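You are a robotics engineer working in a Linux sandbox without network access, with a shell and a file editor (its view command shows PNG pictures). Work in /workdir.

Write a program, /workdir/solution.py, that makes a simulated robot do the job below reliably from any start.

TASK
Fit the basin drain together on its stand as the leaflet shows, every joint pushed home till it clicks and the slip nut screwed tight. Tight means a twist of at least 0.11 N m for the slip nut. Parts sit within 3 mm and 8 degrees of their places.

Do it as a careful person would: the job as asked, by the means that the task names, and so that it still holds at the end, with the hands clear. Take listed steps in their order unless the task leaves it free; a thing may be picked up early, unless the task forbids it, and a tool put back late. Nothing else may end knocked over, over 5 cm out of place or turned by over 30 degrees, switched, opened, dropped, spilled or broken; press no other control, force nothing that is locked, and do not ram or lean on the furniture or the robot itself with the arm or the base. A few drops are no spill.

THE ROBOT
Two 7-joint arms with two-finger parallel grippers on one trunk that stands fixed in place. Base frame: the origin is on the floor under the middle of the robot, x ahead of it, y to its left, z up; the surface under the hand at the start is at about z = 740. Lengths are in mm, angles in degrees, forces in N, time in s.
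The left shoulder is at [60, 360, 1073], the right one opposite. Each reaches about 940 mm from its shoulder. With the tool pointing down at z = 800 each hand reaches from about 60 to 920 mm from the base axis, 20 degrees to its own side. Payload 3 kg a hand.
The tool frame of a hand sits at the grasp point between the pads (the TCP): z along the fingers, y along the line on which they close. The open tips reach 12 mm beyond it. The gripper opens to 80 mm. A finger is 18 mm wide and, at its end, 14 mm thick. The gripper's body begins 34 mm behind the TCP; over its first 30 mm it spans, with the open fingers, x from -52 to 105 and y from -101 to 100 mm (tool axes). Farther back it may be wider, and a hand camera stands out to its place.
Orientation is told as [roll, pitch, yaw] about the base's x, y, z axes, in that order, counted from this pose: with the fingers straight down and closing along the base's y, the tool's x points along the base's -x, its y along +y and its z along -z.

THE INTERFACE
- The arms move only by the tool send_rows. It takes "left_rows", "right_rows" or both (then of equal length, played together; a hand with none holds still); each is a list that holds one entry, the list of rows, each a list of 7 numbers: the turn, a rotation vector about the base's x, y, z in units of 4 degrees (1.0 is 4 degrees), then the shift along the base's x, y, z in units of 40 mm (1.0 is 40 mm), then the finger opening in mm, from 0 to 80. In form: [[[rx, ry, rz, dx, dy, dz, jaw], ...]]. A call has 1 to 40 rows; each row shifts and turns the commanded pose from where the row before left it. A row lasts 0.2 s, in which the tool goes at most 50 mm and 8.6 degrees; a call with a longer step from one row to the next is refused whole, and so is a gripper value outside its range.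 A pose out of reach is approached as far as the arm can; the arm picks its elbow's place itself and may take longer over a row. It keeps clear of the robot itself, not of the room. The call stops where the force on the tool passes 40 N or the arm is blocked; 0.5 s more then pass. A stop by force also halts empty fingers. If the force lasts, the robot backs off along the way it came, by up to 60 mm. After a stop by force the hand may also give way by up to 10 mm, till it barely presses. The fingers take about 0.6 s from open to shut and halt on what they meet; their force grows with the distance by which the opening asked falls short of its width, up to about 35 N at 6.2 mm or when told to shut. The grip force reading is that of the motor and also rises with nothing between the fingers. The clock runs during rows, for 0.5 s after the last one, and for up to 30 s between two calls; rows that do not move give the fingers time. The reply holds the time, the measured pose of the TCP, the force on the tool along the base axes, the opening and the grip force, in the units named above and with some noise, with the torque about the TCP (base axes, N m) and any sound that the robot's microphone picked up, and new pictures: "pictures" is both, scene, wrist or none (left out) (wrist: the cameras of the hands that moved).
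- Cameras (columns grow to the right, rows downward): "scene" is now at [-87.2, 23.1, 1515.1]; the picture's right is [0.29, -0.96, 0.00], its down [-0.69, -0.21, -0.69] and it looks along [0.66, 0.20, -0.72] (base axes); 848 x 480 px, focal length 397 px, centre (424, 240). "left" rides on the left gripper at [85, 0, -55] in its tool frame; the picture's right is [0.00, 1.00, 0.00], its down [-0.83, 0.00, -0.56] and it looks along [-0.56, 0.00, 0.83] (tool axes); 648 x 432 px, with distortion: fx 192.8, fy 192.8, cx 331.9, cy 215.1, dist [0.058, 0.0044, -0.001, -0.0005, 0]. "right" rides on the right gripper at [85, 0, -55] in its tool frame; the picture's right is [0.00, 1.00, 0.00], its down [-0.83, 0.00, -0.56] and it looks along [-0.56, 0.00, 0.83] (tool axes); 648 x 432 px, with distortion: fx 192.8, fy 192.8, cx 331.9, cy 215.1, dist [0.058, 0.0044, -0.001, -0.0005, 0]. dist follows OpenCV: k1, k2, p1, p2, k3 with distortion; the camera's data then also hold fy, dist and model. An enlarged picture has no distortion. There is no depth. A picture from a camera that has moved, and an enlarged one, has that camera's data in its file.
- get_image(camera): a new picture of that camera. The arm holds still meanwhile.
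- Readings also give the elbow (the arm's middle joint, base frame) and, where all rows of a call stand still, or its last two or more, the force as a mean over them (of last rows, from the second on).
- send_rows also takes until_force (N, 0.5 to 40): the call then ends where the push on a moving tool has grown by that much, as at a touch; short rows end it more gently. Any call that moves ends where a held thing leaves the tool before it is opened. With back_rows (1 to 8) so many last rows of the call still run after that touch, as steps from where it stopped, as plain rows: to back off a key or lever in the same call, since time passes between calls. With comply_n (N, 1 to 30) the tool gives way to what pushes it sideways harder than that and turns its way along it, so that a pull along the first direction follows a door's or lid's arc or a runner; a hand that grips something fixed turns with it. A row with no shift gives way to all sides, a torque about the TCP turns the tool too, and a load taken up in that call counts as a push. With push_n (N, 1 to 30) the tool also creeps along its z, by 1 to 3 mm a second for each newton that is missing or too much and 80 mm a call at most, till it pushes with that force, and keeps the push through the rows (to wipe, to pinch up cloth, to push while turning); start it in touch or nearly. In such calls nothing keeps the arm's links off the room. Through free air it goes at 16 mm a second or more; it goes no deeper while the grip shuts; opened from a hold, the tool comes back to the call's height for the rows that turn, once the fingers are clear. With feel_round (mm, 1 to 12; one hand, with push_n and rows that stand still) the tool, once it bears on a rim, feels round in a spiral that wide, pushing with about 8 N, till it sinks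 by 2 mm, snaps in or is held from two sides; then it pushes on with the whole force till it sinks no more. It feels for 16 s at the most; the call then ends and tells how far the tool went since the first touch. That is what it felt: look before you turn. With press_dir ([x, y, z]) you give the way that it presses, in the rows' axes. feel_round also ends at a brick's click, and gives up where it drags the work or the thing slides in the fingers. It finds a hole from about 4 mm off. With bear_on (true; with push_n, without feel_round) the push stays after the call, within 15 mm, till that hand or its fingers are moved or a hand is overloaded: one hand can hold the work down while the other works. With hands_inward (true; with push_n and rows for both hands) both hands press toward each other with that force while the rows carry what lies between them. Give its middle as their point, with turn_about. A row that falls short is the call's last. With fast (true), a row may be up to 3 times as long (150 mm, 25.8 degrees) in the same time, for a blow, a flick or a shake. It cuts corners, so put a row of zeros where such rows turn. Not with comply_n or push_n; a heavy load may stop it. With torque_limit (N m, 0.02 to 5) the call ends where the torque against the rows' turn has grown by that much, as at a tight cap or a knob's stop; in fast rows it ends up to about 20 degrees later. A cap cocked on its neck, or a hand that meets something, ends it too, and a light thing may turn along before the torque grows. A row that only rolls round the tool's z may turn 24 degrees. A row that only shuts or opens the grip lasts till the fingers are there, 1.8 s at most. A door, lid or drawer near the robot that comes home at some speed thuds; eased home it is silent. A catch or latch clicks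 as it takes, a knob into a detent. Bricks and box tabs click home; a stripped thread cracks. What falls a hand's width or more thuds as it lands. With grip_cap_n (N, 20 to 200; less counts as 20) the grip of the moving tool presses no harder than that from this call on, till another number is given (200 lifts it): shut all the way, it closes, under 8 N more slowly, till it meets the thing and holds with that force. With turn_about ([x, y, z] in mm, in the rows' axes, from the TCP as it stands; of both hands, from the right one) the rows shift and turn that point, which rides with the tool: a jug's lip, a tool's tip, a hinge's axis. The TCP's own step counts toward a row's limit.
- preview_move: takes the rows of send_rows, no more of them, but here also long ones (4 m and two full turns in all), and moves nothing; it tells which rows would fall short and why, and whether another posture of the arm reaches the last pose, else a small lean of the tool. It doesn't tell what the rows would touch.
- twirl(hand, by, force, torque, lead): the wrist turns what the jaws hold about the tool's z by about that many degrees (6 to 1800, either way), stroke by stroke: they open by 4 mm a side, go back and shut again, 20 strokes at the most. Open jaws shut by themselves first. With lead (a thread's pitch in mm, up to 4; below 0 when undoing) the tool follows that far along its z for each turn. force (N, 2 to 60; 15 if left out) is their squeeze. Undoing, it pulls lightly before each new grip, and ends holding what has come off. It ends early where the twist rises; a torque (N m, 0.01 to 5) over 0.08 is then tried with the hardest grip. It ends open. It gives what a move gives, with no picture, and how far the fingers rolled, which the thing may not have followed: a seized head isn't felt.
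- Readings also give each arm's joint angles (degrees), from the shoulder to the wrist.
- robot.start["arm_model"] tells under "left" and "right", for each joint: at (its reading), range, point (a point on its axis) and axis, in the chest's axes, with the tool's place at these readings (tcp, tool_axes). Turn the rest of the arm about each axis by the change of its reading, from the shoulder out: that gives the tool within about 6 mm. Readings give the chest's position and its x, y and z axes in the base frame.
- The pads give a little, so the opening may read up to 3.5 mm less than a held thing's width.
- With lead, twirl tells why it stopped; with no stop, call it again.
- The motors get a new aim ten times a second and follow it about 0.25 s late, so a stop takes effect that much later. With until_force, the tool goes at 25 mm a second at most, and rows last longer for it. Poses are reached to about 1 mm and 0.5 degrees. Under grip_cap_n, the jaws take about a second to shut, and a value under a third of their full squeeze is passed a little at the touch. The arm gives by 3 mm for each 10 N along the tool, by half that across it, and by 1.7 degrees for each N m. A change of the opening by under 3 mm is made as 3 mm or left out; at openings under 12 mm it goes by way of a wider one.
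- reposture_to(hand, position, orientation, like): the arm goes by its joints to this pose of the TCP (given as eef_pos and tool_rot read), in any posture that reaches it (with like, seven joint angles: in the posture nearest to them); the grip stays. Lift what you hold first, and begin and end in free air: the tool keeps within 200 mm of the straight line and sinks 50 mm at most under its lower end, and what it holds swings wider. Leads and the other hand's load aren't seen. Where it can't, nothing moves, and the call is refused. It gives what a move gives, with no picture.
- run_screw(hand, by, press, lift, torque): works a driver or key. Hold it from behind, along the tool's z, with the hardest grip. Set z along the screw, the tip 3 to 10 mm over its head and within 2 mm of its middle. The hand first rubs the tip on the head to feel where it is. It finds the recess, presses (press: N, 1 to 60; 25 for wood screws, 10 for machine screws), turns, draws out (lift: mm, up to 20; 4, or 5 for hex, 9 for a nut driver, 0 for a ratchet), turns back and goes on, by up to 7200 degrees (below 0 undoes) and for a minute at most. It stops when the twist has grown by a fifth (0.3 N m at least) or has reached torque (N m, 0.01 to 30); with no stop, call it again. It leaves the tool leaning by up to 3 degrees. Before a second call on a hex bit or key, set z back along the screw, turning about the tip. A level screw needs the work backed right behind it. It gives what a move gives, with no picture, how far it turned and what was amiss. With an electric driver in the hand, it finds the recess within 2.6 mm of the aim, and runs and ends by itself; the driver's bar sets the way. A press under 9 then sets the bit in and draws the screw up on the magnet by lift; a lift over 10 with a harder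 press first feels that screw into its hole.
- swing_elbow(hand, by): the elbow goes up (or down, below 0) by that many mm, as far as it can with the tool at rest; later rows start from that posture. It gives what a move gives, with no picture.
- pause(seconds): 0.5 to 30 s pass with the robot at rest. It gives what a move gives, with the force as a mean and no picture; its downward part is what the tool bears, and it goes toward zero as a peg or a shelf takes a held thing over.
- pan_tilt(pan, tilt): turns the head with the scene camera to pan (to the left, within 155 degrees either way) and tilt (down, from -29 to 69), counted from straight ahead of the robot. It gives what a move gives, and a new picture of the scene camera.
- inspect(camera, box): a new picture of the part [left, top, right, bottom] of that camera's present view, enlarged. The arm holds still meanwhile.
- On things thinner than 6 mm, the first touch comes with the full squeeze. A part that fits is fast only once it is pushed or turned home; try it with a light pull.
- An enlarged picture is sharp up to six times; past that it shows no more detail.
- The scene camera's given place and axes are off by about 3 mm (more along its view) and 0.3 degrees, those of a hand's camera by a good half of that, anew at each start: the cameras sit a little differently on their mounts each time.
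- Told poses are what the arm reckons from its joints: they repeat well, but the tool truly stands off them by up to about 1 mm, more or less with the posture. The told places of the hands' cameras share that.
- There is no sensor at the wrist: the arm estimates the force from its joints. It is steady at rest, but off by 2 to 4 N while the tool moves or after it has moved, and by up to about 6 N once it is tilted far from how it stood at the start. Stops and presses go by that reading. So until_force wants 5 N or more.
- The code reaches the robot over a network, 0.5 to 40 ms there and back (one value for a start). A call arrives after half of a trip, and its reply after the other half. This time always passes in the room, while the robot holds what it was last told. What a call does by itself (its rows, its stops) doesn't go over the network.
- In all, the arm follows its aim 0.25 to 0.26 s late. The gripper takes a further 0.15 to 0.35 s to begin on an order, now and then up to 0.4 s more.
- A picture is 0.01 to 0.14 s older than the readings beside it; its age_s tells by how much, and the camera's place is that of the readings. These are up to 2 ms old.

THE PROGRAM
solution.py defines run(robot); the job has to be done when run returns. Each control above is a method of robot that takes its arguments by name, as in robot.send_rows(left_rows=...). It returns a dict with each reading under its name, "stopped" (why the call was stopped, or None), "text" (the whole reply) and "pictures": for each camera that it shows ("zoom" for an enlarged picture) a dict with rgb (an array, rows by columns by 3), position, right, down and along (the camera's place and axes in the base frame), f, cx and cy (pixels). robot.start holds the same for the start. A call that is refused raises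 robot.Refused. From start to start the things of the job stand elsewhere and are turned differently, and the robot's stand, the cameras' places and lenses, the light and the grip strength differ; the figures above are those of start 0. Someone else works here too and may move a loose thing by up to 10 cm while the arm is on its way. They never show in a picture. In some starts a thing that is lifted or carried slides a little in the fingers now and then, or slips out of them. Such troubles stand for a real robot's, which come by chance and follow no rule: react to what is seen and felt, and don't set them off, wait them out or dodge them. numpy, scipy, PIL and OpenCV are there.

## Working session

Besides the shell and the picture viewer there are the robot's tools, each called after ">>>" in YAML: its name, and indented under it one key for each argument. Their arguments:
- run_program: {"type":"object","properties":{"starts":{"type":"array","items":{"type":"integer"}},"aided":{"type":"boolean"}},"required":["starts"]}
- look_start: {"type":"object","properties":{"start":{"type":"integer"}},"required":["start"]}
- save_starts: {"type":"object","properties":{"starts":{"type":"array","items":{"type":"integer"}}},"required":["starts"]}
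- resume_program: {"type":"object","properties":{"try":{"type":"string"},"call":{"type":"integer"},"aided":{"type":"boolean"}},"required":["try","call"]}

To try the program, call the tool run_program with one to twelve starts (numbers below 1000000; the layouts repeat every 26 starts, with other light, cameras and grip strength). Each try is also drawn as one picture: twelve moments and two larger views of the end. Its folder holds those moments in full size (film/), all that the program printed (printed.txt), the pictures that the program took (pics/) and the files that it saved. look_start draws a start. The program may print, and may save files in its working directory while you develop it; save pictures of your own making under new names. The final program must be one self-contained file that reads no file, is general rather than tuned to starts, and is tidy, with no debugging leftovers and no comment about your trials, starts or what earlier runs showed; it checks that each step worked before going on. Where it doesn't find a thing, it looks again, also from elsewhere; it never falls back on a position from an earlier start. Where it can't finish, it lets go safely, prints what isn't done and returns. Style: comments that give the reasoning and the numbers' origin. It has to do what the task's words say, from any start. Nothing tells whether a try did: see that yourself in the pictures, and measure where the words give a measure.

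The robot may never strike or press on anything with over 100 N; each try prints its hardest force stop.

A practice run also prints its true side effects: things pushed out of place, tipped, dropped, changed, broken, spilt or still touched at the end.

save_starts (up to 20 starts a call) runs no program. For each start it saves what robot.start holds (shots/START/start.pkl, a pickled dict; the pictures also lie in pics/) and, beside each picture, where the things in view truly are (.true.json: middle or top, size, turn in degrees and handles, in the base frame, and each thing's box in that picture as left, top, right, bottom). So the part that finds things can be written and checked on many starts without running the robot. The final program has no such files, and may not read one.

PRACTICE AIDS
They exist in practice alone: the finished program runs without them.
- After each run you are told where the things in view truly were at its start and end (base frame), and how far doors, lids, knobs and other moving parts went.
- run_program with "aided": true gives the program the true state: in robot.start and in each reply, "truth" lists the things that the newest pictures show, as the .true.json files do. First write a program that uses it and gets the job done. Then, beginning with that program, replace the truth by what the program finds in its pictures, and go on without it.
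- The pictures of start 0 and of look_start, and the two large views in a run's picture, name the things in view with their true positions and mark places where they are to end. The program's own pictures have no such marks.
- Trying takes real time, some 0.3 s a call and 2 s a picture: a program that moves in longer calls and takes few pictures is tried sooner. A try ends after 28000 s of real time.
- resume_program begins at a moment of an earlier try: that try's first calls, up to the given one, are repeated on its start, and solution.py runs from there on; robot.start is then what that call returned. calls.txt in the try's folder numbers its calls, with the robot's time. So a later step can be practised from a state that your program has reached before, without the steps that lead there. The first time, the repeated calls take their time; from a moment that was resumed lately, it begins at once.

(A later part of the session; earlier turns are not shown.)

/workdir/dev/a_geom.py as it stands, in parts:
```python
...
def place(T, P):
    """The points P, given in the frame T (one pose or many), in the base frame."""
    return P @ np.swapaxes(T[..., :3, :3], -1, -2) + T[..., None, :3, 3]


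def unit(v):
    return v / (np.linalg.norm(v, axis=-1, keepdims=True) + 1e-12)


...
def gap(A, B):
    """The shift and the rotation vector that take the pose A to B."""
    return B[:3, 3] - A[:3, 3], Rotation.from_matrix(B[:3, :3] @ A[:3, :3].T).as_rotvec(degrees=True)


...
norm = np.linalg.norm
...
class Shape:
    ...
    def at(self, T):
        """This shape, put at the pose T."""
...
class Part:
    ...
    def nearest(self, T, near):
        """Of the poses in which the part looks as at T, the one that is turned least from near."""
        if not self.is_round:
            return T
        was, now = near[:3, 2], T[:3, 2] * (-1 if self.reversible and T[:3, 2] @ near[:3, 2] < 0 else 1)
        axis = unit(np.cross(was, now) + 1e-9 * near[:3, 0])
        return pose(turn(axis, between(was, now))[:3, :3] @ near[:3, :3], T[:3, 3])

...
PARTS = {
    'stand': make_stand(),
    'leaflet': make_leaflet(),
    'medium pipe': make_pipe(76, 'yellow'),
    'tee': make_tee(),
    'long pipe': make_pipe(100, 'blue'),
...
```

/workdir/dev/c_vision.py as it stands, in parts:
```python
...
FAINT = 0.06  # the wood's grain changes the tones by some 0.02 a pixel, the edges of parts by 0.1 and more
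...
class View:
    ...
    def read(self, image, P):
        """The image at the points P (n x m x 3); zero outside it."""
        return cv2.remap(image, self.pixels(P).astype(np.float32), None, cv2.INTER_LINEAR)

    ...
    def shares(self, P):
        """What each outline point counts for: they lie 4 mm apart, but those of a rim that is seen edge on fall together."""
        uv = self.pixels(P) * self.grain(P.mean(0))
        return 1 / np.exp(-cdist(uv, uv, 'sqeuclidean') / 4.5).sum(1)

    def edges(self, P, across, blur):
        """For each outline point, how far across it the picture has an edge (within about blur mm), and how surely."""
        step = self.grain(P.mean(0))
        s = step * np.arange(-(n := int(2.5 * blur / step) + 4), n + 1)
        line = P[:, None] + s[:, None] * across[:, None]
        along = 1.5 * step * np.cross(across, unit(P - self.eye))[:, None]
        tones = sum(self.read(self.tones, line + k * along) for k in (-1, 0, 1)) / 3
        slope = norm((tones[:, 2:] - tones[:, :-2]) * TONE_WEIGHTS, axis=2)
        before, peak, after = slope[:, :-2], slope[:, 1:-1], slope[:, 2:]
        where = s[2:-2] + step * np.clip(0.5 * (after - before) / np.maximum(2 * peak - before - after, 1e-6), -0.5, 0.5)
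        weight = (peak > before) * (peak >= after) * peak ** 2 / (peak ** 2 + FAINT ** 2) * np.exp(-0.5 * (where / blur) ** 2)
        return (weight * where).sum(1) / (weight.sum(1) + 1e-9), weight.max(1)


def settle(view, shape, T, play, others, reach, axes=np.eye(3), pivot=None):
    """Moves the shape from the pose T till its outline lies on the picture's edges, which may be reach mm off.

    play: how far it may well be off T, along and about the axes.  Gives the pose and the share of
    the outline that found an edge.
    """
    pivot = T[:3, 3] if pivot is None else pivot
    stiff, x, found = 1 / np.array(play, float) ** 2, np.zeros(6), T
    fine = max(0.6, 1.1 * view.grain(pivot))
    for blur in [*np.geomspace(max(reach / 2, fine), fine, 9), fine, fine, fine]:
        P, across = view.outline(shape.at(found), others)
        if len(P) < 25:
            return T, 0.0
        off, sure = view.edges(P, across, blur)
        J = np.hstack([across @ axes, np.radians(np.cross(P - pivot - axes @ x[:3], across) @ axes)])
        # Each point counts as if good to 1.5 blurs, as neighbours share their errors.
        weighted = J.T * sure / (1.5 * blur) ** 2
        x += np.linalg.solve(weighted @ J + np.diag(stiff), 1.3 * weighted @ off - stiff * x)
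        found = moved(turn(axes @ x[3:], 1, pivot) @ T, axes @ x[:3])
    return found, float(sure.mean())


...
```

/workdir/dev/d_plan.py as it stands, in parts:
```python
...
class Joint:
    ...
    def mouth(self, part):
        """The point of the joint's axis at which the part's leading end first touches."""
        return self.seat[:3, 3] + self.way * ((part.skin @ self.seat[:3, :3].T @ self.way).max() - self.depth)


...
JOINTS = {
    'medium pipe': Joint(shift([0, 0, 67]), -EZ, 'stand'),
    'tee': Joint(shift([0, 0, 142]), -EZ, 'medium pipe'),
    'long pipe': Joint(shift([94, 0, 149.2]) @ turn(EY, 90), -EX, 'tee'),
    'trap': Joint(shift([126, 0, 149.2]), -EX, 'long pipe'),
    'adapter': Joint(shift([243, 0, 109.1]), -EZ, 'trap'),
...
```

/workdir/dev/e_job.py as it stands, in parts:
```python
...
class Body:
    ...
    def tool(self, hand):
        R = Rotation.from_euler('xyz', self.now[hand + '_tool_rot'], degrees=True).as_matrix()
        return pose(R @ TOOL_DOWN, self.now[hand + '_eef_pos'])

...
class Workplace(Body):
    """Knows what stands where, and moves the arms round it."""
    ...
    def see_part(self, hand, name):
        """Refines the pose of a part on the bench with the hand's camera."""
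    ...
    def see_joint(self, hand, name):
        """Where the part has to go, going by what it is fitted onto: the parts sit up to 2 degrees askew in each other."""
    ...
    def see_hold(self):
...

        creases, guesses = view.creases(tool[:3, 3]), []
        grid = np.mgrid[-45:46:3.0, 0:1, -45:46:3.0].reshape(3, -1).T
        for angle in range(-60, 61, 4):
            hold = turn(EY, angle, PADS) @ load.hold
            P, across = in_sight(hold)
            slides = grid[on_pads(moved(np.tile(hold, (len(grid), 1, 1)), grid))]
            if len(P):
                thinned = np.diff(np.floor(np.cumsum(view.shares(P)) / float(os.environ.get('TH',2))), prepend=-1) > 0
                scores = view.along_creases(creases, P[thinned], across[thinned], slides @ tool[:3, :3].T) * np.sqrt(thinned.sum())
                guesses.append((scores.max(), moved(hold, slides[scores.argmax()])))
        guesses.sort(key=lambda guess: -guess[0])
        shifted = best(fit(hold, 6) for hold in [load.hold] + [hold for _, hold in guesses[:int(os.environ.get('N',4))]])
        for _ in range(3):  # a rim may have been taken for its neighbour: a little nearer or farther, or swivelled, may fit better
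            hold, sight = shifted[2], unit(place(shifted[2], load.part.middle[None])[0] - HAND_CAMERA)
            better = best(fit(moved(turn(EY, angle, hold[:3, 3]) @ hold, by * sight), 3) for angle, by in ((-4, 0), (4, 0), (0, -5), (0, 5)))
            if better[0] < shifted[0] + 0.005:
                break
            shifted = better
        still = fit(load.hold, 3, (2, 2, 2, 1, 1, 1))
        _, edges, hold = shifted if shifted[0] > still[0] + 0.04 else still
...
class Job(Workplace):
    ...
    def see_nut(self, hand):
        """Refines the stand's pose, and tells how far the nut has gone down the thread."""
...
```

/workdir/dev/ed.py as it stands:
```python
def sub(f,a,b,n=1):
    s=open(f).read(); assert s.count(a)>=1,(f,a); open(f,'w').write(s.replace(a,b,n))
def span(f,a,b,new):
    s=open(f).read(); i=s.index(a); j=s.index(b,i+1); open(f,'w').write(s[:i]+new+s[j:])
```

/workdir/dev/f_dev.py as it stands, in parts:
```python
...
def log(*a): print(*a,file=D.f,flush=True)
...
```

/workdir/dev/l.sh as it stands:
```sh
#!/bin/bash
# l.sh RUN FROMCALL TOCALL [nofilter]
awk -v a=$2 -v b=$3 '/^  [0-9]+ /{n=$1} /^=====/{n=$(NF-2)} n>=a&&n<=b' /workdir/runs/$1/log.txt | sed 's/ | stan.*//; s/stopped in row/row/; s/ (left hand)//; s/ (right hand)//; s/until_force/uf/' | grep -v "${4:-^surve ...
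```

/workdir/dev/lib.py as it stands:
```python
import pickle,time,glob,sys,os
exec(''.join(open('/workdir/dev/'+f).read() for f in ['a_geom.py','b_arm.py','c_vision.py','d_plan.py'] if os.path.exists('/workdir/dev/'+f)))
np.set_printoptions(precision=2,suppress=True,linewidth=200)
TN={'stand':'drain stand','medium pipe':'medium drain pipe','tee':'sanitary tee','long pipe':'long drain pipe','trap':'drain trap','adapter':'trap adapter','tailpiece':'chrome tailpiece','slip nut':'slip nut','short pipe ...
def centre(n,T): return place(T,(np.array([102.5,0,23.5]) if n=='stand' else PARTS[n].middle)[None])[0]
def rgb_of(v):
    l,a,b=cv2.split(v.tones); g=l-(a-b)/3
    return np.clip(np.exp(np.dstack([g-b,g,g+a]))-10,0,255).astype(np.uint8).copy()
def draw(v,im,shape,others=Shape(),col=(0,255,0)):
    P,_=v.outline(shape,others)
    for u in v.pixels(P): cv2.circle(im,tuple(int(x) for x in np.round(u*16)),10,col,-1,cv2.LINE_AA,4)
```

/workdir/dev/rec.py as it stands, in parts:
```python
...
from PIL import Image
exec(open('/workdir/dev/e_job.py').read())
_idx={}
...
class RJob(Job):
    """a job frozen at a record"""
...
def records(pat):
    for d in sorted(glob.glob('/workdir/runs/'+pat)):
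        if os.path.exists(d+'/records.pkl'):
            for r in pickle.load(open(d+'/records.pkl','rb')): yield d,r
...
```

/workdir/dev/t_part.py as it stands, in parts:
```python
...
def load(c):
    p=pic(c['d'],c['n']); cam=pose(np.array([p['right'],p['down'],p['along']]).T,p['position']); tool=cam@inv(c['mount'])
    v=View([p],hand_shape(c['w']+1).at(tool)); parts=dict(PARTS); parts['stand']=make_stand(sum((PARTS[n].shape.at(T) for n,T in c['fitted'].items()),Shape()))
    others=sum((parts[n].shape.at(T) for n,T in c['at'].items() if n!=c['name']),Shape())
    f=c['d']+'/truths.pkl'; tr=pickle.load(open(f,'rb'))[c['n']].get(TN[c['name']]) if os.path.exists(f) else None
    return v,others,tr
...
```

```bash
cd /workdir/dev; export OMP_NUM_THREADS=1; for c in "score 0 0.06 2 4" "both 9 0.04 1.5 6"; do set -- $c; echo "== $c"; export W=$2 F=$3 TH=$4 N=$5; time (timeout 280 python3 h2.py 0 $1 p & timeout 280 python3 h2.py 1 $1 p; wait); done 2>&1 | grep -v "^$\|user\|sys"; cat t_survey.py
```

```text
== score 0 0.06 2 4
score 116 median [0.1 0.2 0.1] >4mm [0.   0.02 0.1 ] 12/88:0/3/39 22/200:0/0/30 5/111:0/0/29 5/197:0/4/22 14/235:0/0/28 53/185:1/1/16 68/265:0/1/9 120/255:0/1/6 120/319:0/6/7 128/434:0/0/12
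score 116 median [0.1 0.3 0.1] >4mm [0.   0.06 0.08] 22/21:0/5/8 5/33:0/10/0 5/195:0/0/14 7/100:0/0/54 8/106:0/11/29 19/165:0/7/30 120/251:0/5/8 120/303:0/11/16 124/161:0/0/12
real	3m3.370s
== both 9 0.04 1.5 6
both 116 median [0.1 0.2 0.2] >4mm [0.   0.   0.05] 14/171:0/3/45 5/197:0/3/22 68/348:0/0/14 14/235:0/0/29 53/185:0/0/19 128/434:0/0/12
both 116 median [0.1 0.3 0.2] >4mm [0.   0.04 0.05] 5/33:0/7/0 5/195:0/0/17 68/346:0/13/13 7/100:0/0/61 8/106:0/10/0 120/303:0/8/27 124/161:0/0/12
real	4m3.746s
from lib import *
ims=[]
for s in map(int,sys.argv[1:]):
    d=pickle.load(open(f'../runs/010_start{s}/survey.pkl','rb')); th={t['name']:t for t in d['start']['truth']}
    t0=time.time(); v=View(d['zooms']); known={}; out=[]; im=rgb_of(v)
    for n in ['medium pipe','long pipe','short pipe','cap','trap','stand','tee','adapter','leaflet','slip nut','tailpiece']:
        t1=time.time(); others=sum((PARTS[k].shape.at(T) for k,T in known.items()),Shape())
        T,m=search(v,PARTS[n],others,(500,-260,1120 if n=='leaflet' else 980,780))
        if T is None: out.append(n+' NONE'); continue
        known[n]=T; e=centre(n,T)-th[TN[n]]['centre'] if TN[n] in th else T[:3,3]
        out.append('%s %.2f(%d,%d,%d)%.0fs'%(n[:4],m,*np.round(e),time.time()-t1)+('y%.1f'%(heading(T[:3,0])-th[TN[n]]['yaw']) if n=='stand' else ''))
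        draw(v,im,PARTS[n].shape.at(T),others)
    print(s,' '.join(out)); ims.append(im[:478,:1450])
cv2.imwrite('m.png',np.vstack(ims[:4]))
```

```bash
cd /workdir/dev; cp c_vision.py c_vision.old; cat > e1.py <<'EOF'
from ed import *
f='e_job.py'
sub(f,"float(os.environ.get('TH',2))","1.5"); sub(f,"int(os.environ.get('N',4))","6")
f='c_vision.py'
sub(f,"int(2.5 * blur / step) + 4)","int(2.5 * blur / step) + 7)")
sub(f,"""        before, peak, after = slope""","""        slope = cv2.morphologyEx(slope, cv2.MORPH_TOPHAT, np.ones((1, 9), np.uint8))  # shadows and highlights have wider edges
        before, peak, after = slope""")
sub(f,"peak ** 2 / (peak ** 2 + FAINT ** 2) * np.exp","peak ** 2 / (peak ** 2 + (FAINT / 1.5) ** 2) * np.exp")
sub(f,"""        off, sure = view.edges(P, across, blur)
        J =""","""        (off, sure), shares = view.edges(P, across, blur), view.shares(P)
        J =""")
sub(f,"J.T * sure / (1.5","J.T * sure * shares / (1.5")
sub(f,"return found, float(sure.mean())","return found, float(np.average(sure, weights=shares))")
EOF
python3 e1.py; cat lib.py | head -20; cat > t_look.py <<'EOF'
# replays see_part / see_joint / see_nut records with the old or the new vision
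from rec import *
import sys,collections
if sys.argv[1]=='old':
    exec(open('c_vision.old').read())
G=Workplace.see_part.__globals__; out=collections.defaultdict(list); last=[]
_settle=G['settle']
def settle(*a,**k):
    r=_settle(*a,**k); last.append(r); return r
G['settle']=settle
_search=G['search']
def search(*a,**k):
    r=_search(*a,**k); last.append(r); return r
G['search']=search
res={}
for d,r in records('031*'):
    k=r['kind']; j=RJob(d,r); last.clear(); tool=j.tool(r['hand']); tr=r['truth']
    try:
        if k=='see_part':
            n=min((n for n in j.at if n in JOINTS),key=lambda n:norm(place(j.at[n],PARTS[n].middle[None])[0]-place(tool,np.array([[0,0,85.]]))[0]))
            j.see_part(r['hand'],n); res[d,r['n']]=('part',n,last[-1][1],j.at[n])
        elif k=='see_stand' and j.load and j.load.hand==r['hand']:
            n=j.load.name
            if n=='tee': continue
            T=j.see_joint(r['hand'],n); res[d,r['n']]=('joint',n,last[-1][1],T,max(last[0][1],last[1][1]))
        elif k=='see_stand' and 'slip nut' in j.fitted and not j.load:
            dn=j.see_nut(r['hand']); res[d,r['n']]=('nut','slip nut',max(x[1] for x in last[2:]),j.at['stand']@j.fitted['slip nut'],max(last[0][1],last[1][1]))
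    except Trouble as e: res[d,r['n']]=(k,str(e),last[-1][1],np.eye(4))
pickle.dump(res,open('look_%s.pkl'%sys.argv[1],'wb'))
EOF
export OMP_NUM_THREADS=1; time (python3 t_look.py old & python3 t_look.py new; wait)
cat > t_cmp.py <<'EOF'
from rec import *
import collections
a,b=(pickle.load(open('look_%s.pkl'%x,'rb')) for x in('old','new')); g=collections.defaultdict(list)
for k in a:
    x,y=a[k],b[k]
    if x[:2]!=y[:2] or x[1] not in PARTS: print(k[0][-3:],k[1],x[:3],y[:3]); continue
    s,w=gap(x[3],PARTS[x[1]].nearest(y[3],x[3])); g[x[:2]].append([x[2],y[2],norm(s),norm(w),*(x[4:]or[0]),*(y[4:]or[0])])
    if norm(s)>2.5: print(k[0][-3:],k[1],x[:2],s.round(1),w.round(1),'%.2f %.2f'%(x[2],y[2]))
for k,v in sorted(g.items()):
    v=np.array(v); print(k,len(v),'min',v.min(0)[[0,1,4,5]].round(2),'med',np.median(v,0)[:4].round(2))
EOF
python3 t_cmp.py
```

```text
import pickle,time,glob,sys,os
exec(''.join(open('/workdir/dev/'+f).read() for f in ['a_geom.py','b_arm.py','c_vision.py','d_plan.py'] if os.path.exists('/workdir/dev/'+f)))
np.set_printoptions(precision=2,suppress=True,linewidth=200)
TN={'stand':'drain stand','medium pipe':'medium drain pipe','tee':'sanitary tee','long pipe':'long drain pipe','trap':'drain trap','adapter':'trap adapter','tailpiece':'chrome tailpiece','slip nut':'slip nut','short pipe':'short drain pipe','cap':'test cap','leaflet':'leaflet'}
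def centre(n,T): return place(T,(np.array([102.5,0,23.5]) if n=='stand' else PARTS[n].middle)[None])[0]
def rgb_of(v):
    l,a,b=cv2.split(v.tones); g=l-(a-b)/3
    return np.clip(np.exp(np.dstack([g-b,g,g+a]))-10,0,255).astype(np.uint8).copy()
def draw(v,im,shape,others=Shape(),col=(0,255,0)):
    P,_=v.outline(shape,others)
    for u in v.pixels(P): cv2.circle(im,tuple(int(x) for x in np.round(u*16)),10,col,-1,cv2.LINE_AA,4)
125 37 ('see_part', 'the tee is not where it was', 0.2689194849554704) ('see_part', 'the tee is not where it was', 0.2689194849554704)
129 40 ('see_part', 'the tee is not where it was', 0.19157849656748413) ('see_part', 'the tee is not where it was', 0.19157849656748413)
('joint', 'adapter') 12 min [0.64 0.64 0.54 0.54] med [0.7 0.7 0.  0. ]
('joint', 'cap') 12 min [0.76 0.76 0.62 0.62] med [0.8 0.8 0.  0. ]
('joint', 'long pipe') 12 min [0.6  0.6  0.52 0.52] med [0.65 0.65 0.   0.  ]
('joint', 'medium pipe') 12 min [0.63 0.63 0.63 0.63] med [0.72 0.72 0.   0.  ]
('joint', 'short pipe') 12 min [0.67 0.67 0.53 0.53] med [0.74 0.74 0.   0.  ]
('joint', 'slip nut') 12 min [0.21 0.21 0.44 0.44] med [0.83 0.83 0.   0.  ]
('joint', 'tailpiece') 14 min [0.39 0.39 0.44 0.44] med [0.75 0.75 0.   0.  ]
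('joint', 'trap') 14 min [0.53 0.53 0.48 0.48] med [0.7 0.7 0.  0. ]
('nut', 'slip nut') 60 min [0.66 0.66 0.48 0.48] med [0.74 0.74 0.   0.  ]
('part', 'adapter') 15 min [0.58 0.58 0.   0.  ] med [0.77 0.77 0.   0.  ]
('part', 'cap') 13 min [0.4 0.4 0.  0. ] med [0.9 0.9 0.  0. ]
('part', 'long pipe') 12 min [0.52 0.52 0.   0.  ] med [0.84 0.84 0.   0.  ]
('part', 'medium pipe') 13 min [0.44 0.44 0.   0.  ] med [0.82 0.82 0.   0.  ]
('part', 'short pipe') 12 min [0.73 0.73 0.   0.  ] med [0.85 0.85 0.   0.  ]
('part', 'slip nut') 14 min [0.73 0.73 0.   0.  ] med [0.84 0.84 0.   0.  ]
('part', 'tailpiece') 12 min [0.42 0.42 0.   0.  ] med [0.62 0.62 0.   0.  ]
('part', 'tee') 21 min [0.52 0.52 0.   0.  ] med [0.72 0.72 0.   0.  ]
('part', 'trap') 21 min [0.43 0.43 0.   0.  ] med [0.67 0.67 0.   0.  ]
real	3m36.766s
user	6m5.097s
sys	0m5.458s
```

```bash
cd /workdir/dev; sed -i "s/'c_vision.py','d_plan.py'/os.environ.get('VIS','c_vision.py'),'d_plan.py'/" lib.py; sed -i "/^if sys.argv\[1\]=='old':/,+1d" t_look.py; export OMP_NUM_THREADS=1; (VIS=c_vision.old python3 t_look.py old & python3 t_survey.py 0 1 3 11 13 15 16 18 21 23 24 25 > o2.txt; wait); python3 t_cmp.py;  VIS=c_vision.old python3 t_survey.py 0 1 3 11 13 15 16 18 21 23 24 25 > o1.txt; for f in o1.txt o2.txt; do python3 - $f <<'EOF'
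import re,sys,numpy as np
rows=[re.findall(r'(\w+) *(\d\.\d\d)\((-?\d+),(-?\d+),(-?\d+)\)',l) for l in open(sys.argv[1])]
for k in range(11):
    v=np.array([[float(x) for x in r[k][1:]] for r in rows]); med=np.array([np.median([[float(x) for x in p[2:4]] for p in r if p[0]!='leaf'],axis=0) for r in rows])
    print(rows[0][k][0],'%.2f/%.2f e%d;'%(v[:,0].min(),np.median(v[:,0]),np.linalg.norm(v[:,1:3]-med,axis=1).max()),end=' ')
print()
EOF
done
```

```text
116 145 ('part', 'trap') [ 1.7  1.8 -0.2] [-0.1  0.  -1.8] 0.50 0.48
125 37 ('see_part', 'the tee is not where it was', 0.2695514467759706) ('see_part', 'the tee is not where it was', 0.2689194849554704)
128 344 ('see_part', 'the trap is not where it was', 0.281254660979377) ('part', 'trap', 0.4325855329266993)
129 40 ('see_part', 'the tee is not where it was', 0.19266807778391495) ('see_part', 'the tee is not where it was', 0.19157849656748413)
('joint', 'adapter') 12 min [0.63 0.64 0.56 0.54] med [0.7  0.7  0.1  0.03]
('joint', 'cap') 12 min [0.74 0.76 0.61 0.62] med [0.79 0.8  0.34 0.07]
('joint', 'long pipe') 12 min [0.6  0.6  0.51 0.52] med [0.64 0.65 0.11 0.03]
('joint', 'medium pipe') 12 min [0.61 0.63 0.61 0.63] med [0.69 0.72 0.16 0.01]
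('joint', 'short pipe') 12 min [0.67 0.67 0.51 0.53] med [0.73 0.74 0.12 0.02]
('joint', 'slip nut') 12 min [0.21 0.21 0.48 0.44] med [0.84 0.83 0.23 0.31]
('joint', 'tailpiece') 14 min [0.33 0.39 0.47 0.44] med [0.73 0.75 0.11 0.06]
('joint', 'trap') 14 min [0.51 0.53 0.47 0.48] med [0.72 0.7  0.27 0.15]
('nut', 'slip nut') 60 min [0.63 0.66 0.5  0.48] med [0.72 0.74 0.12 0.03]
('part', 'adapter') 15 min [0.57 0.58 0.   0.  ] med [0.75 0.77 0.23 0.03]
('part', 'cap') 13 min [0.4 0.4 0.  0. ] med [0.89 0.9  0.28 0.02]
('part', 'long pipe') 12 min [0.54 0.52 0.   0.  ] med [0.83 0.84 0.4  0.03]
('part', 'medium pipe') 13 min [0.52 0.44 0.   0.  ] med [0.8  0.82 0.49 0.04]
('part', 'short pipe') 12 min [0.75 0.73 0.   0.  ] med [0.83 0.85 0.48 0.04]
('part', 'slip nut') 14 min [0.71 0.73 0.   0.  ] med [0.83 0.84 0.05 0.  ]
('part', 'tailpiece') 12 min [0.44 0.42 0.   0.  ] med [0.61 0.62 0.1  0.02]
('part', 'tee') 21 min [0.52 0.52 0.   0.  ] med [0.72 0.72 0.07 0.03]
('part', 'trap') 20 min [0.46 0.46 0.   0.  ] med [0.69 0.69 0.17 0.07]
medi 0.76/0.81 e2; long 0.78/0.81 e3; shor 0.81/0.82 e3; cap 0.82/0.86 e4; trap 0.71/0.77 e4; stan 0.75/0.79 e2; tee 0.75/0.80 e4; adap 0.80/0.82 e1; leaf 0.77/0.83 e1023; slip 0.54/0.83 e3; tail 0.46/0.55 e3; 
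medi 0.76/0.81 e2; long 0.79/0.82 e3; shor 0.81/0.83 e3; cap 0.82/0.87 e5; trap 0.72/0.78 e4; stan 0.75/0.80 e2; tee 0.75/0.80 e4; adap 0.80/0.83 e1; leaf 0.78/0.84 e1023; slip 0.53/0.85 e3; tail 0.44/0.56 e3; 
```

```bash
cd /workdir/dev; F="^survey\|repo\|^ [0-9]* send . t[0-9]* \[.*w[0-9.]* $\|leaflet"; W=170 ./l.sh 031_start128 186 262 "$F" | grep -v "uf': 6" | head -50; W=170 ./l.sh 031_start128 318 440 "$F" | head -70
```

```text
plan trap ('right', 'hold', array([ 9. , -8.3, 3.4]), 'z', array([-0.3, 0.2, -0.9]), 'q', array([ 13., 56., 2., 62., 14., 79., -50.]), None) 0.3s
 187 send r t334 [ 450.1 -330.4 1150.3] [-0.1 -0.1 -0.2] F [-1.4 -0.4 2.3] w76.8 
search trap v190 m0.55 [ 629. -144.4 767.8] err[-114. -44.4 -1.2] 1.2s
 191 send r t340 [ 728.7 -127.2 840.6] [22.1 0.3 62. ] F [1. 0. 3.2] w76.8 
 192 send r t343 {'uf': 14} [ 705. -112.5 776.4] [22.4 -0.1 62. ] F [-1.9 0.4 2.8] w76.8 trap [743, -100, 769] y169.0 t90
 193 send r t344 [ 706.2 -114.1 776.5] [22.4 -0.2 62. ] F [-2. 0.4 2.9] w76.8 
 194 send r t345 [ 706.1 -114.2 776.2] [22.4 -0.1 62.3] F [-2.5 0.9 2.4] w56.3 
 195 send r t347 [ 705.8 -114.2 816.4] [22.2 -0.3 62.3] F [-0.6 0.5 1.3] w56.3 
hold trap v196 0.70 best 0.80 n10 moved [ 1.7 0.7 -3.7] [ 3.9 -2.5 1.1] [ 627.5 -143.5 805.5] err[-115.5 -43.5 36.5]
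 198 send l t352 [ 450.2 479.9 1169.7] [ 0. -0.1 0.1] F [0.4 0.8 0.2] w77.1 
settle stand v201 e0.67 moved [-1.9 -0.3 0.4] [ 0. -0.3 -0.6] [772.2 182.7 763.8] err[-0.8 1.7 0.8] yaw-89.5
settle stand v201 e0.67 moved [ 1.1 -0.3 0.4] [ 0. -0.3 -0.6] [772.2 182.7 763.8] err[-0.8 1.7 0.8] yaw-89.5
 202 send l t358 [ 770.1 284.6 1002.1] [ 0.5 0.1 -134.5] F [ 0.1 0.1 -0.1] w77.1 
 203 send l t362 {'uf': 14} [771. 285.4 930.9] [ 0.1 0.5 -134.5] F [-0.7 0.1 -0.1] w77.1 trap [743, -100, 769] y169.0 t90
 204 send l t364 [771.1 285.1 931.2] [ 0.2 0.5 -134.5] F [ 1.7 -0.3 0.7] w55.0 
hold trap v208 0.74 best 0.74 n10 moved [ 0.1 -0.5 -0.2] [ 0.2 -0.6 0.3] [604.8 49. 859.4] err[ 3.8 2. -2.6]
settle stand v209 e0.59 moved [ 4.9 2. -3. ] [ 0.1 0.1 -0. ] [777.2 184.8 760.3] err[ 4.2 2.8 -3.7] yaw-89.5
settle stand v209 e0.59 moved [ 7.9 5. -3. ] [ 0.1 0.1 -0. ] [777.2 184.7 760.3] err[ 4.2 2.7 -3.7] yaw-89.5
settle long pipe v209 e0.63 moved [-0.2 0. 0.6] [1.1 0. 0.8] [777.1 193. 886.6] err[ 5.1 3. -2.4] yaw95.5
 210 send r t377 {'uf': 20} [774.1 112.8 889.6] [-63. 2.5 88.8] F [-0.8 -1.5 -1.8] w56.3 trap [776, 46, 838] y163.0 t90
hold trap v211 0.72 best 0.72 n10 moved [ 0.3 0.2 -0.4] [ 0.2 -0.3 -0.1] [779.4 48. 835.7] err[ 3.4 2. -2.3]
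 212 send r t379 [775.1 131.9 889. ] [-63.2 2.6 88.2] F [-1.4 -4.3 0. ] w56.3 
 213 send r t379 [773.6 132.4 889.5] [-63.2 2.4 88.3] F [-0.8 -3. -0.2] w56.3 
 214 send r t380 [774.7 132.9 889. ] [-63.1 2.3 88.3] F [-1.6 -1.5 1.3] w56.3 
 216 send r t383 [773.6 132.6 889.5] [-62.6 2.3 88.4] F [ 0.4 -3.1 0.3] w56.3 
 217 send r t384 [773.6 132. 889.6] [-63.2 2.6 88.9] F [-0.2 -2.4 0. ] w56.3 
 218 send r t384 [774.1 131.7 889.4] [-63.1 2.3 88. ] F [ 0. -2.3 0. ] w56.3 
 220 send r t388 [775.4 132.1 889.9] [-63.2 2.3 88.4] F [-0.2 0.4 0.8] w56.3 
 221 send r t388 [775.3 132.5 889.7] [-63.2 2.5 88.4] F [-0.2 0.5 2.2] w56.3 
 223 send r t391 [773.2 132.5 888.9] [-62.7 2.1 88.3] F [ 1.9 -0.1 2.8] w56.3 
 224 send r t392 [773.1 132.2 888.7] [-62.7 2.3 88.3] F [0.8 0.6 3.8] w56.3 
 226 send r t395 [774.4 132.4 889.9] [-63.1 2.3 88.8] F [-0.9 -2.1 -0.1] w56.3 
 227 send r t396 [774.9 131.9 890.1] [-63.1 2.6 88.2] F [-1.2 -2.5 0. ] w56.3 
 229 send r t400 {'uf': 20} [774.7 114.8 890.4] [-63.2 2.4 88.4] F [ 0.2 -2. -1.1] w56.3 trap [778, 71, 838] y157.0 t91
hold trap v230 0.71 best 0.72 n10 moved [ 0.1 0.4 -0.4] [-1. -2.5 -0.7] [781.3 50.5 835.6] err[ 3.3 -20.5 -2.4]
 231 send r t402 {'uf': 20} [774.2 113.9 889.6] [-64.5 2.9 85.9] F [ 1.6 -1.6 0.9] w56.3 trap [776, 47, 838] y112.0 t90
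hold trap v232 0.72 best 0.72 n10 moved [-0. 0.2 0.3] [-0.3 -0.3 -0. ] [779.5 49. 835.1] err[ 3.5 2. -2.9]
 233 send r t404 [774.7 132.5 888.1] [-63.8 3.1 85.3] F [ 0.3 -2.3 -1.7] w56.3 
 234 send r t404 [774. 133.1 888.9] [-64.8 3.1 85.8] F [ 0. -1.7 -1.9] w56.3 
 235 send r t405 [774.5 132. 890.8] [-64.2 3. 85.9] F [-0.7 -1. -3.2] w56.3 
 237 send r t408 [773.9 132.5 890.2] [-64.7 2.8 85.4] F [-0.5 -1.7 -3.2] w56.3 
 239 send r t412 [774.9 132.7 889.4] [-64.2 3. 85.8] F [ 1.1 -1.9 -1.2] w56.3 
 241 send r t415 [774.1 133. 889. ] [-64.7 3.3 85.3] F [ 1.5 -2.6 -2. ] w56.3 
 242 send r t416 [772.9 132.3 888.5] [-64.3 3.1 85.7] F [ 1.7 -3.9 -1.7] w56.3 
 244 send r t422 {'uf': 20} [774.1 114.3 889.4] [-64.3 3.1 85.6] F [-1. -1.7 -0.1] w56.0 trap [768, 45, 843] y-113.0 t86
hold trap v245 0.41 best 0.75 n10 moved [-0.2 -0.1 0.1] [-1.1 6.4 -1.1] [771.3 46.6 839.9] err[ 4.3 1.6 -3.1]
 246 send r t424 {'uf': 20} [775.2 113.8 888.8] [-65.5 -0.7 90.9] F [-0.5 -0.4 -1.1] w56.0 trap [776, 47, 838] y-147.0 t90
hold trap v247 0.74 best 0.74 n10 moved [-0.1 0.3 0. ] [-0.1 0.1 -0.2] [779.6 49.4 835. ] err[ 3.6 2.4 -3. ]
 248 send r t426 [775.2 131.9 889.4] [-65.5 -0.7 90.8] F [-0.8 -1.9 0.1] w56.0 
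 249 send r t427 [774.2 131.8 889. ] [-65.8 -0.9 90.9] F [-0.7 -0.6 0.8] w56.0 
 318 send r t521 [777.6 131.1 890.2] [-67.8 -1.3 91.4] F [-1.9 -1.8 0.7] w56.0 
 319 send r t522 [777.4 131.2 890.1] [-67.7 -1.3 91.4] F [-1.8 -1.6 0.7] w56.0 
 320 send r t523 [776.3 132.3 890.9] [-67.7 -1.3 91.4] F [-1.1 -2.7 0.3] w56.0 
 321 send r t525 {'uf': 6} [777.2 136.3 891. ] [-67.7 -1.3 91.5] F [-2. -3.6 0.4] w56.0 ['row 10: FORCE'] trap [778, 69, 840] y146.0 t90
TROUBLE 321 the trap found no way in
 322 send r t526 [773.4 113.6 889. ] [-67.3 -1.2 90.6] F [ 0.8 -1. -0.1] w55.7 
 323 send l t527 [771.5 287.5 930.8] [ 0. 0.3 -134.5] F [0.8 0.2 0.8] w71.0 
 324 send l t530 [ 769.6 285. 1001.7] [ 0.4 0. -134.5] F [ 0.3 0.1 -0.3] w71.0 
hold trap v332 0.78 best 0.78 n10 moved [-0.1 -0.3 0.4] [-0.1 0.3 0. ] [ 581.8 -163.2 837.7] err[ 2.8 0.8 -4.3]
hold trap v334 0.78 best 0.78 n10 moved [ 0.1 0. -0.8] [-0.2 -0.5 0. ] [ 632.7 -145.1 816.3] err[-3.3 -3.1 -3.7]
 335 send r t547 {'uf': 10} [569. -91.7 784.6] [ 21.9 -0.6 179.3] F [-3.9 -0.4 -0.6] w55.7 trap [637, -142, 784] y-90.0 t90
 336 send r t550 {'uf': 5} [569.1 -91.7 768.9] [ 21.7 -0.3 179.3] F [-1. 0. 1.8] w55.7 ['row 10: FORCE'] trap [637, -141, 769] y-90.0 t90
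 337 send r t551 [569.1 -91.4 770. ] [ 21.6 -0.2 179.3] F [-2. -0.3 3.8] w71.7 
 338 send r t552 [568.7 -73.7 815.3] [ 21.7 -0.3 179.3] F [-2. 0.1 1.3] w71.7 
plan trap ('right', 'hold', array([ 7.8, -8.2, 3.4]), 'z', array([ 0.1, -0.4, -0.9]), 'q', array([ 39., 28., -3., 114., -28., 49., -125.]), None) 0.3s
 341 send r t561 [ 449.9 -330.2 1149.9] [0.2 0. 0.1] F [ 0.6 0.7 -0.1] w76.8 
search trap v344 m0.28 [ 642.2 -173.7 768.2] err[-6.8 23.3 -0.8] 1.5s
TROUBLE 344 the trap is not where it was
search trap v348 m0.70 [ 653.7 -229.4 768. ] err[-1.3 0.6 -1. ] 2.5s
plan trap ('right', 'hold', array([ 9. , -8.3, 3.4]), 'z', array([ 0. , -0.4, -0.9]), 'q', array([ 29., 27., -3., 114., -24., 52., -137.]), None) 0.3s
search trap v351 m0.71 [ 651.9 -233.2 765.9] err[-3.1 -3.2 -3.1] 1.0s
 352 send r t583 [ 588.5 -152.8 838.5] [ 22.5 -0.2 179.5] F [-1.1 -0.4 2.8] w76.8 
 353 send r t587 {'uf': 14} [ 589.9 -180.2 774.9] [ 22.5 0.3 180. ] F [-0.5 0. 2.9] w76.8 trap [655, -230, 769] y-90.0 t90
 354 send r t587 [ 588.7 -178.8 774.9] [ 22.4 -0.2 -180. ] F [-0.5 -1. 2.6] w76.8 
 355 send r t588 [ 589.8 -180.1 773.6] [ 22.5 -0.2 179.5] F [-2.3 -1.7 2.5] w76.8 
 356 send r t590 [ 589.8 -180.1 773.7] [ 22.5 -0.2 179.5] F [-2. -1.7 2.6] w56.0 
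 357 send r t591 [ 589.8 -180.4 814.6] [ 22.3 -0.4 179.5] F [-0.1 -0.4 -1.6] w56.0 
hold trap v358 0.75 best 0.75 n10 moved [0.1 1.8 1.1] [ 0.1 -0.4 -0.4] [ 652.1 -235.3 805.4] err[-3.9 -3.3 -3.6]
settle stand v363 e0.72 moved [2.2 1.6 1.6] [ 0. 0. -0.] [772.8 183.9 765.1] err[-0.2 -0.1 2.1] yaw-88.7
settle stand v363 e0.72 moved [-0.8 -1.3 1.6] [0. 0. 0.] [772.8 183.9 765.1] err[-0.2 -0.1 2.1] yaw-88.7
 364 send l t600 [768.2 360.2 890.2] [ 2.1 -89.9 -90.4] F [ 0.3 -0.5 -0.6] w71.0 
 365 send l t603 {'uf': 14} [770.2 288. 891.3] [ 8.5 -90. -97.3] F [ 0.2 -0.5 -0.1] w71.0 trap [763, -261, 894] y-90.0 t90
 366 send l t604 [770.2 289.7 890.4] [ -1.4 -89.9 -87.4] F [-0.1 -1.1 -0.3] w71.0 
 367 send l t606 [771.1 289.8 891. ] [-62.3 -89.8 -26.4] F [ 0.3 -1.2 0. ] w49.9 
hold trap v370 0.73 best 0.74 n10 moved [ 0.4 -0.3 -0.1] [0.1 0.2 0.1] [621.6 44. 860.4] err[ 3.6 3. -2.6]
settle stand v371 e0.58 moved [ 0.7 1.7 -3. ] [0. 0. 0.1] [773.7 185.6 760.5] err[ 0.7 1.6 -2.5] yaw-88.5
settle stand v371 e0.54 moved [ 0.7 1.2 -1.4] [ 0. -0. 0.1] [761.5 179.1 762.1] err[-11.5 -4.9 -0.9] yaw-88.6
settle long pipe v371 e0.61 moved [0.2 0.1 1.3] [ 1.6 0. -0.4] [773.6 194.2 887.5] err[ 1.6 1.2 -1.5] yaw91.6
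 372 send r t620 {'uf': 20} [767.1 111.9 891.8] [-67.5 -1.7 91.2] F [-1.6 -2.7 -1. ] w56.0 trap [773, 48, 838] y74.0 t91
hold trap v373 0.72 best 0.72 n10 moved [-0.2 0.1 -0.3] [ 0.1 -0.4 0.1] [777. 50.8 835.6] err[ 4. 2.8 -2.4]
 374 send r t622 [767.2 131. 890.5] [-66.9 -0.7 91. ] F [-0.7 -3.3 -2. ] w56.0 
 375 send r t622 [767.3 130.8 891.2] [-66.9 -0.9 90.5] F [-0.4 -2.5 -2.8] w56.0 
 376 send r t623 [767.2 130.9 890.9] [-67.4 -1. 91.1] F [-0.4 -2.1 -2.9] w56.0 
 377 send r t627 {'uf': 6} [767.1 139.6 890.7] [-67.5 -1.3 91. ] F [ 0.3 -4. -1.8] w56.0 ['row 15: FORCE'] trap [772, 75, 838] y121.0 t90
 378 send r t628 [764.7 135.3 891. ] [-66.9 -1. 91.1] F [ 2.8 6.5 -3.4] w56.0 
 379 send r t628 [767.9 126.8 892.1] [-66.9 -1.1 90.4] F [-1.1 -1.1 -1.8] w56.0 
 380 send r t629 [766.8 129.4 890.8] [-67.4 -0.7 90.8] F [-0.8 -2.1 -2.7] w56.0 
 381 send r t634 {'uf': 6} [766.9 147. 891. ] [-66.9 -0.8 90.8] F [-2.8 -4.1 -2.4] w56.0 ['row 23: FORCE'] trap [771, 82, 838] y-162.0 t90
dip trap off [ 0.2 0. -0.1] short 5.7
 382 send r t636 {'push_n': 18} [769. 152.7 891. ] [-67. -0.6 90.5] F [ -4.4 -17.3 0.4] w56.0 trap [773, 87, 838] y180.0 t90
 383 send r t638 {'push_n': 30} [771.6 163.3 891.1] [-67.2 0. 89.9] F [ -4.7 -28.3 3.8] w55.7 ['heard: snap'] trap [777, 98, 839] y176.0 t90
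 384 send r t641 {'push_n': 5} [769.1 157.8 891.1] [-67.4 -0.4 90.3] F [ 2.6 -5. 1.1] w55.7 trap [774, 92, 839] y176.0 t90
 385 send r t642 [767.4 161.8 890.9] [-66.9 -0.9 90.8] F [ 2.1 -0.9 0.8] w71.7 
 386 send r t643 [721.3 160.2 910.6] [-67. -0.9 90.8] F [ 1.2 0.2 -0.1] w71.7 
 390 send l t649 [770.9 289.2 890.9] [-64.7 -89.9 -24.1] F [-0.4 -0.2 -0.1] w65.9 
 391 send l t650 [770.2 337.5 891.1] [-54.5 -89.9 -34.3] F [-0.4 -2.2 -1.2] w65.9 
===== adapter call 391 cpu 87
plan adapter ('right', 'hold', array([-2. , -0.5, 47.6]), 'z', array([ 0.7, 0.2, -0.7]), 'q', array([ 63., 53., -20., 83., -53., 16., 90.]), None) 0.5s
 397 send r t661 [ 450. -330.2 1149.7] [-0.1 0.1 0.2] F [-0.7 1.5 -1.1] w62.7 
search adapter v400 m0.75 [655.9 261. 762.2] err[ 4.9 2. -0.8] 0.5s
 401 send r t668 [606. 248.2 836.8] [ -0.1 -44.9 15. ] F [ 0. -3.3 -0.1] w62.7 
 402 send r t672 {'uf': 14} [654.1 260.8 786.7] [ -0.1 -45. 15. ] F [-0.7 -1.4 2.1] w62.7 adap [651, 259, 763] y-137.0 t0
 403 send r t673 [653.9 261.2 789.1] [ 0.3 -45.1 14.7] F [ 1. -1.8 5.5] w34.9 
TROUBLE 403 the fingers did not close on the part
 404 send r t674 [654. 261.4 787.2] [ 0.3 -45.1 14.7] F [-0.4 -0.3 2.8] w50.9 
 405 send r t677 [606.1 247.2 836.2] [ -0.1 -44.7 15. ] F [-1.2 -2.1 -0.8] w50.9 
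search adapter v409 m0.82 [641.6 258.3 762.6] err[ 5.6 2.3 -0.4] 0.8s
plan adapter ('right', 'hold', array([-2. , -0.5, 47.6]), 'z', array([ 0.7, 0.2, -0.7]), 'q', array([ 64., 53., -20., 84., -54., 16., 91.]), None) 0.5s
 410 send r t687 [ 449.8 -329.4 1150.1] [-0.1 -0.2 0.2] F [ 0.3 -0.8 0.5] w63.0 
search adapter v413 m0.76 [641.3 258.7 762.1] err[ 5.3 2.7 -0.9] 0.5s
```

```bash
cd /workdir/dev; W=400 ./l.sh 031_start128 209 322 | grep "uf': 6\|^hold" | sed "s/send r t[0-9]* {'uf': 6}//; s/F \[[^]]*\] w5[0-9.]*//; s/\['row //; s/: FORCE'\]//; s/hold trap//; s/best.*moved//" | cut -c1-100; grep "uf': 6\|until_force': 6" ../runs/031_start128/log.txt | sed -n '30,60p' | grep -o "stan.*" | uniq -c
```

```text
 v211 0.72  [ 0.3 0.2 -0.4] [ 0.2 -0.3 -0.1] [779.4 48. 835.7] err[ 3.4 2. -2.3]
 215  [775.2 134.4 888.7] [-63.1 2.6 88.4]  7 trap [776, 67, 838] y-155.0 t90
 219  [773.9 137.4 889.4] [-63.1 2.7 88.2]  10 trap [775, 65, 838] y153.0 t90
 222  [775.4 135.4 888.1] [-63.3 2.8 88.5]  8 trap [777, 68, 838] y-144.0 t90
 225  [773.2 136.6 888.4] [-62.7 2.5 88.3]  10 trap [774, 69, 838] y-167.0 t90
 228  [775.3 137.8 889.8] [-63.1 2.7 88.3]  12 trap [778, 71, 838] y157.0 t91
 v230 0.71  [ 0.1 0.4 -0.4] [-1. -2.5 -0.7] [781.3 50.5 835.6] err[ 3.3 -20.5 -2.4]
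 v232 0.72  [-0. 0.2 0.3] [-0.3 -0.3 -0. ] [779.5 49. 835.1] err[ 3.5 2. -2.9]
 236  [774.6 137.2 890. ] [-64.2 3. 85.9]  9 trap [775, 69, 840] y-130.0 t90
 238  [774.1 140.2 889.7] [-64.7 3.1 85.4]  13 trap [774, 72, 839] y-97.0 t90
 240  [774.7 137.2 889.5] [-64.2 3. 85.8]  9 trap [775, 70, 839] y-168.0 t90
 243  [773.4 146.4 888.5] [-64.7 2.9 85.6]  19 trap [774, 65, 838] y-156.0 t90
 v245 0.41  [-0.2 -0.1 0.1] [-1.1 6.4 -1.1] [771.3 46.6 839.9] err[ 4.3 1.6 -3.1]
 v247 0.74  [-0.1 0.3 0. ] [-0.1 0.1 -0.2] [779.6 49.4 835. ] err[ 3.6 2.4 -3. ]
 251  [775.2 135. 889.1] [-65.9 -0.8 91. ]  9 trap [777, 68, 838] y66.0 t90
 253  [773.7 136.9 889.4] [-65.3 -1. 91. ]  11 trap [775, 70, 838] y143.0 t90
 255  [776.8 135.3 889.3] [-65.3 -0.7 90.9]  9 trap [778, 69, 838] y164.0 t90
 259  [774.6 134.3 887.7] [-65.7 -0.1 90.9]  11 trap [775, 67, 838] y-114.0 t89
 263  [774.7 135.9 889.7] [-65.3 -0.9 90.7]  9 trap [775, 69, 839] y168.0 t90
 v265 0.74  [-0.3 0. 0. ] [-0.3 0.1 0.1] [779.3 50.1 835.4] err[ 3.3 3.1 -2.6]
 267  [775.8 134.8 888.2] [-65.8 -0.5 91.1]  8 trap [776, 64, 838] y-125.0 t90
 271  [773.2 137.9 889.5] [-65.8 -0.5 91.1]  12 trap [775, 71, 838] y171.0 t90
 273  [777.6 135.5 890.3] [-65.7 -0.6 91.1]  9 trap [779, 69, 839] y160.0 t90
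 277  [774.5 135.5 887.8] [-65.9 0.3 91.1]  9 trap [775, 68, 838] y-124.0 t89
 280  [773.7 137.5 889.9] [-65.9 -0.8 91.1]  12 trap [774, 71, 839] y156.0 t90
 v282 0.74  [ 0.2 -0.2 -0.3] [-0.5 -0.2 0. ] [778.8 50.1 836. ] err[ 3.8 2.1 -3. ]
 285  [776.9 134.9 888. ] [-66.3 -0.7 91.1]  7 trap [776, 68, 838] y-133.0 t89
 288  [772.5 136. 887.5] [-66.6 -0.4 90.7]  8 trap [771, 68, 838] y-113.0 t89
 292  [776.4 135.9 890.3] [-66.5 -0.6 91. ]  10 trap [777, 69, 839] y165.0 t90
 296  [776.5 135.1 887.1] [-66.6 0.2 91.1]  9 trap [776, 66, 838] y176.0 t90
 298  [773.1 138.8 889.9] [-66.1 -0.8 90.7]  12 trap [773, 65, 839] y-150.0 t90
 v300 0.72  [-0.1 0. 0.2] [-1. 0.1 0.1] [779.2 49.1 835.2] err[ 4.2 3.1 -2.8]
 302  [778.1 136.1 889.1] [-67.5 -0.6 91.1]  11 trap [778, 64, 838] y158.0 t90
 306  [773.8 135.8 886.9] [-67.6 0.5 90.9]  11 trap [774, 66, 838] y89.0 t90
 308  [774.6 137.3 890.9] [-67.4 -0.7 91.2]  10 trap [776, 70, 840] y-145.0 t90
 312  [778. 135.1 886.6] [-67.6 0.3 90.9]  11 trap [778, 67, 838] y-102.0 t88
 315  [771.8 137.6 888. ] [-66.9 -0.7 90.7]  11 trap [774, 64, 838] y153.0 t90
 v317 0.73  [ 0.1 0.3 -0. ] [-0.3 0.4 -0.6] [777.2 49.7 835.1] err[ 4.2 2.7 -2.9]
 321  [777.2 136.3 891. ] [-67.7 -1.3 91.5]  10 trap [778, 69, 840] y146.0 t90
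      5 stan [773, 183, 763] y-89.0 t0
     10 stan [773, 184, 763] y-89.0 t0
      1 stan [772, 182, 763] y-89.0 t0
      3 stan [773, 184, 763] y-89.0 t0
      2 stan [772, 182, 763] y-90.0 t0
```

```bash
cd /workdir/runs; python3 - <<'EOF'
import re,glob,collections,numpy as np
n=collections.defaultdict(list)
for f in sorted(glob.glob('03[01]*/log.txt')):
    k=0
    for l in open(f):
        if "'until_force': 6}" in l: k+=1
        if l.startswith('dip'): n[l.split(' off')[0][4:]].append(k); k=0
        if l.startswith('TROUBLE') and 'way in' in l: n[re.search('the (.*) found',l)[1]].append(-k); k=0
for k,v in n.items(): print(k,v)
EOF
```

```text
medium pipe [2, 7, 1, 1, 1, 5, 15, 7, 7, 15, 7, 1, 1, 1, 7, 2, 1, 1, 1, 1, 1, 2, 5, 2]
tee [1, 1, 2, 1, 1, 1, 1, 1, 1, 1, 1, 1, 1, 1, 1, 1, 2, 1, 1, 1, 1, 2, 1, 1]
long pipe [10, 1, 1, 5, 1, 7, 7, 1, 15, 2, 2, 4, 7, 2, 1, 1, 1, 1, 2, 1, 1, 1, 7, 1]
trap [1, 1, 1, 1, 2, 2, 5, 2, 15, 1, 6, 1, 2, 2, 2, 1, 1, 15, 1, 7, 1, 7, 4, -30, 2, 7]
adapter [1, 1, 4, 1, 2, 7, 1, 1, 2, 4, 1, 1, 4, 1, 1, 6, 7, 1, 1, 2, 1, 1, 1]
tailpiece [1, 1, 1, 1, 1, 1, 1, 1, 1, 1, 1, 1, 1, 1, 1, -30, -30, 1, 1, 1, 1, 1, 1, 1, 1]
slip nut [1, 1, 1, 1, 1, 1, 1, 1, 1, 1, 1, 1, 1, 1, 1, 1, 1, 1, 1, 1, 1, 1, 1]
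short pipe [1, 2, 7, 10, 1, 1, 1, 1, 1, 1, 1, 1, 1, 1, 1, 10, 1, 18, 1, 1, 1, 1, 1]
cap [1, 1, 1, 1, 1, 1, 1, 1, 4, 1, 1, 1, 1, 1, 1, 1, 1, 1, 1, 3, 1, 1]
```

```bash
cd /workdir/dev; cat > s1.py <<'EOF'
from rec import *
import collections
g=collections.defaultdict(list); prev=None
for d,r in records('03[01]*'):
    if r['kind']=='see_stand' and r['load'] and r['hand']==r['load'][0]: prev=r
    if r['kind']=='dip':
        j=RJob(d,r); h=r['hand']; n=j.load.name; tool=j.tool(h); way=j.at['stand'][:3,:3]@JOINTS[n].way
        off=gap(r['home'],tool)[0]; off-=way*(off@way)
        jp=RJob(d,prev); eye=(jp.tool(h)@jp.mounts[h])[:3,3]; m=place(j.at['stand'],JOINTS[n].mouth(PARTS[n])[None])[0]
        s=m-eye; dist=norm(s); s-=way*(s@way); fr=norm(s)/dist; s=unit(s); c=np.cross(way,s)
        e2=(tool@j.mounts[h])[:3,3]; s2=m-e2; s2=unit(s2-way*(s2@way))
        out=unit((tool[:3,3]-[60,360 if h=='left' else -360,0])*[1,1,0])
        g[n].append([off@s,off@c,off@s2,off@np.cross(way,s2),*off,dist,fr])
np.set_printoptions(precision=1)
for n,v in g.items():
    v=np.array(v); print('%-12s'%n,len(v),'mean',v.mean(0),'sd',v.std(0)[:7])
for n in('medium pipe','long pipe','trap','short pipe'): print(n,np.array(g[n])[:,2].round(1).tolist())
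EOF
python3 s1.py
```

```text
medium pipe  24 mean [ -0.9   0.1  -0.9  -0.   -0.4   0.7  -0.  239.9   0.7] sd [0.7 0.6 0.7 0.7 0.7 0.8 0. ]
tee          24 mean [ -0.3   0.   -0.1   0.    0.1   0.1   0.  221.3   0.5] sd [0.3 0.4 0.3 0.4 0.3 0.4 0. ]
long pipe    24 mean [ -0.3   0.1  -0.3  -0.   -0.1  -0.    0.2 215.1   0.9] sd [0.7 0.5 0.7 0.5 0.7 0.1 0.6]
trap         25 mean [ -0.2   0.2  -0.2  -0.1  -0.2  -0.1   0.2 184.6   0.8] sd [0.8 0.4 0.7 0.6 0.6 0.1 0.6]
adapter      23 mean [ -0.3   0.1  -0.3   0.2  -0.2  -0.2  -0.  167.3   0.6] sd [0.4 0.3 0.3 0.3 0.4 0.3 0. ]
tailpiece    23 mean [  0.   -0.    0.   -0.1   0.   -0.1  -0.  220.2   0.4] sd [0.5 0.3 0.5 0.3 0.5 0.3 0. ]
slip nut     23 mean [  0.2   0.    0.2   0.   -0.   -0.   -0.  167.8   0.5] sd [0.4 0.5 0.4 0.5 0.5 0.4 0. ]
short pipe   23 mean [ -0.6  -0.1  -0.6  -0.1   0.1   0.5  -0.  140.4   0.9] sd [1.  0.3 1.  0.3 0.5 1.  0. ]
cap          22 mean [  0.5  -0.    0.5   0.    0.3   0.1  -0.  168.1   0.5] sd [0.4 0.2 0.4 0.2 0.5 0.3 0. ]
medium pipe [-1.4, -1.7, -0.8, -1.2, 0.0, -1.8, -1.2, -0.5, -1.9, -0.9, -1.9, 0.1, -1.2, -0.4, -1.8, -0.7, -0.2, -0.2, -0.6, -0.3, 0.1, -0.0, -1.3, -0.7]
long pipe [-1.1, 1.0, 0.7, -0.6, -0.3, -0.9, -0.1, 0.1, -1.6, -0.3, -0.2, -0.2, -1.6, -0.2, 0.2, -0.2, -0.1, 1.2, -1.4, -0.2, 0.2, -0.3, -1.0, -0.0]
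trap [1.2, 0.4, 1.4, 0.1, -0.9, -0.6, -0.7, 0.8, -1.5, -0.3, 0.1, 0.3, -0.7, -0.2, -0.7, -0.1, 0.4, -1.1, 0.7, -1.0, -0.4, -0.7, -0.8, 0.2, -0.7]
short pipe [0.1, -1.5, -1.2, -1.6, -0.7, -0.2, -0.8, -0.3, -0.4, -0.2, 0.0, -0.2, 1.0, 0.5, 0.2, -3.1, -0.7, -3.2, 0.1, -0.2, -1.2, -0.8, -0.3]
```

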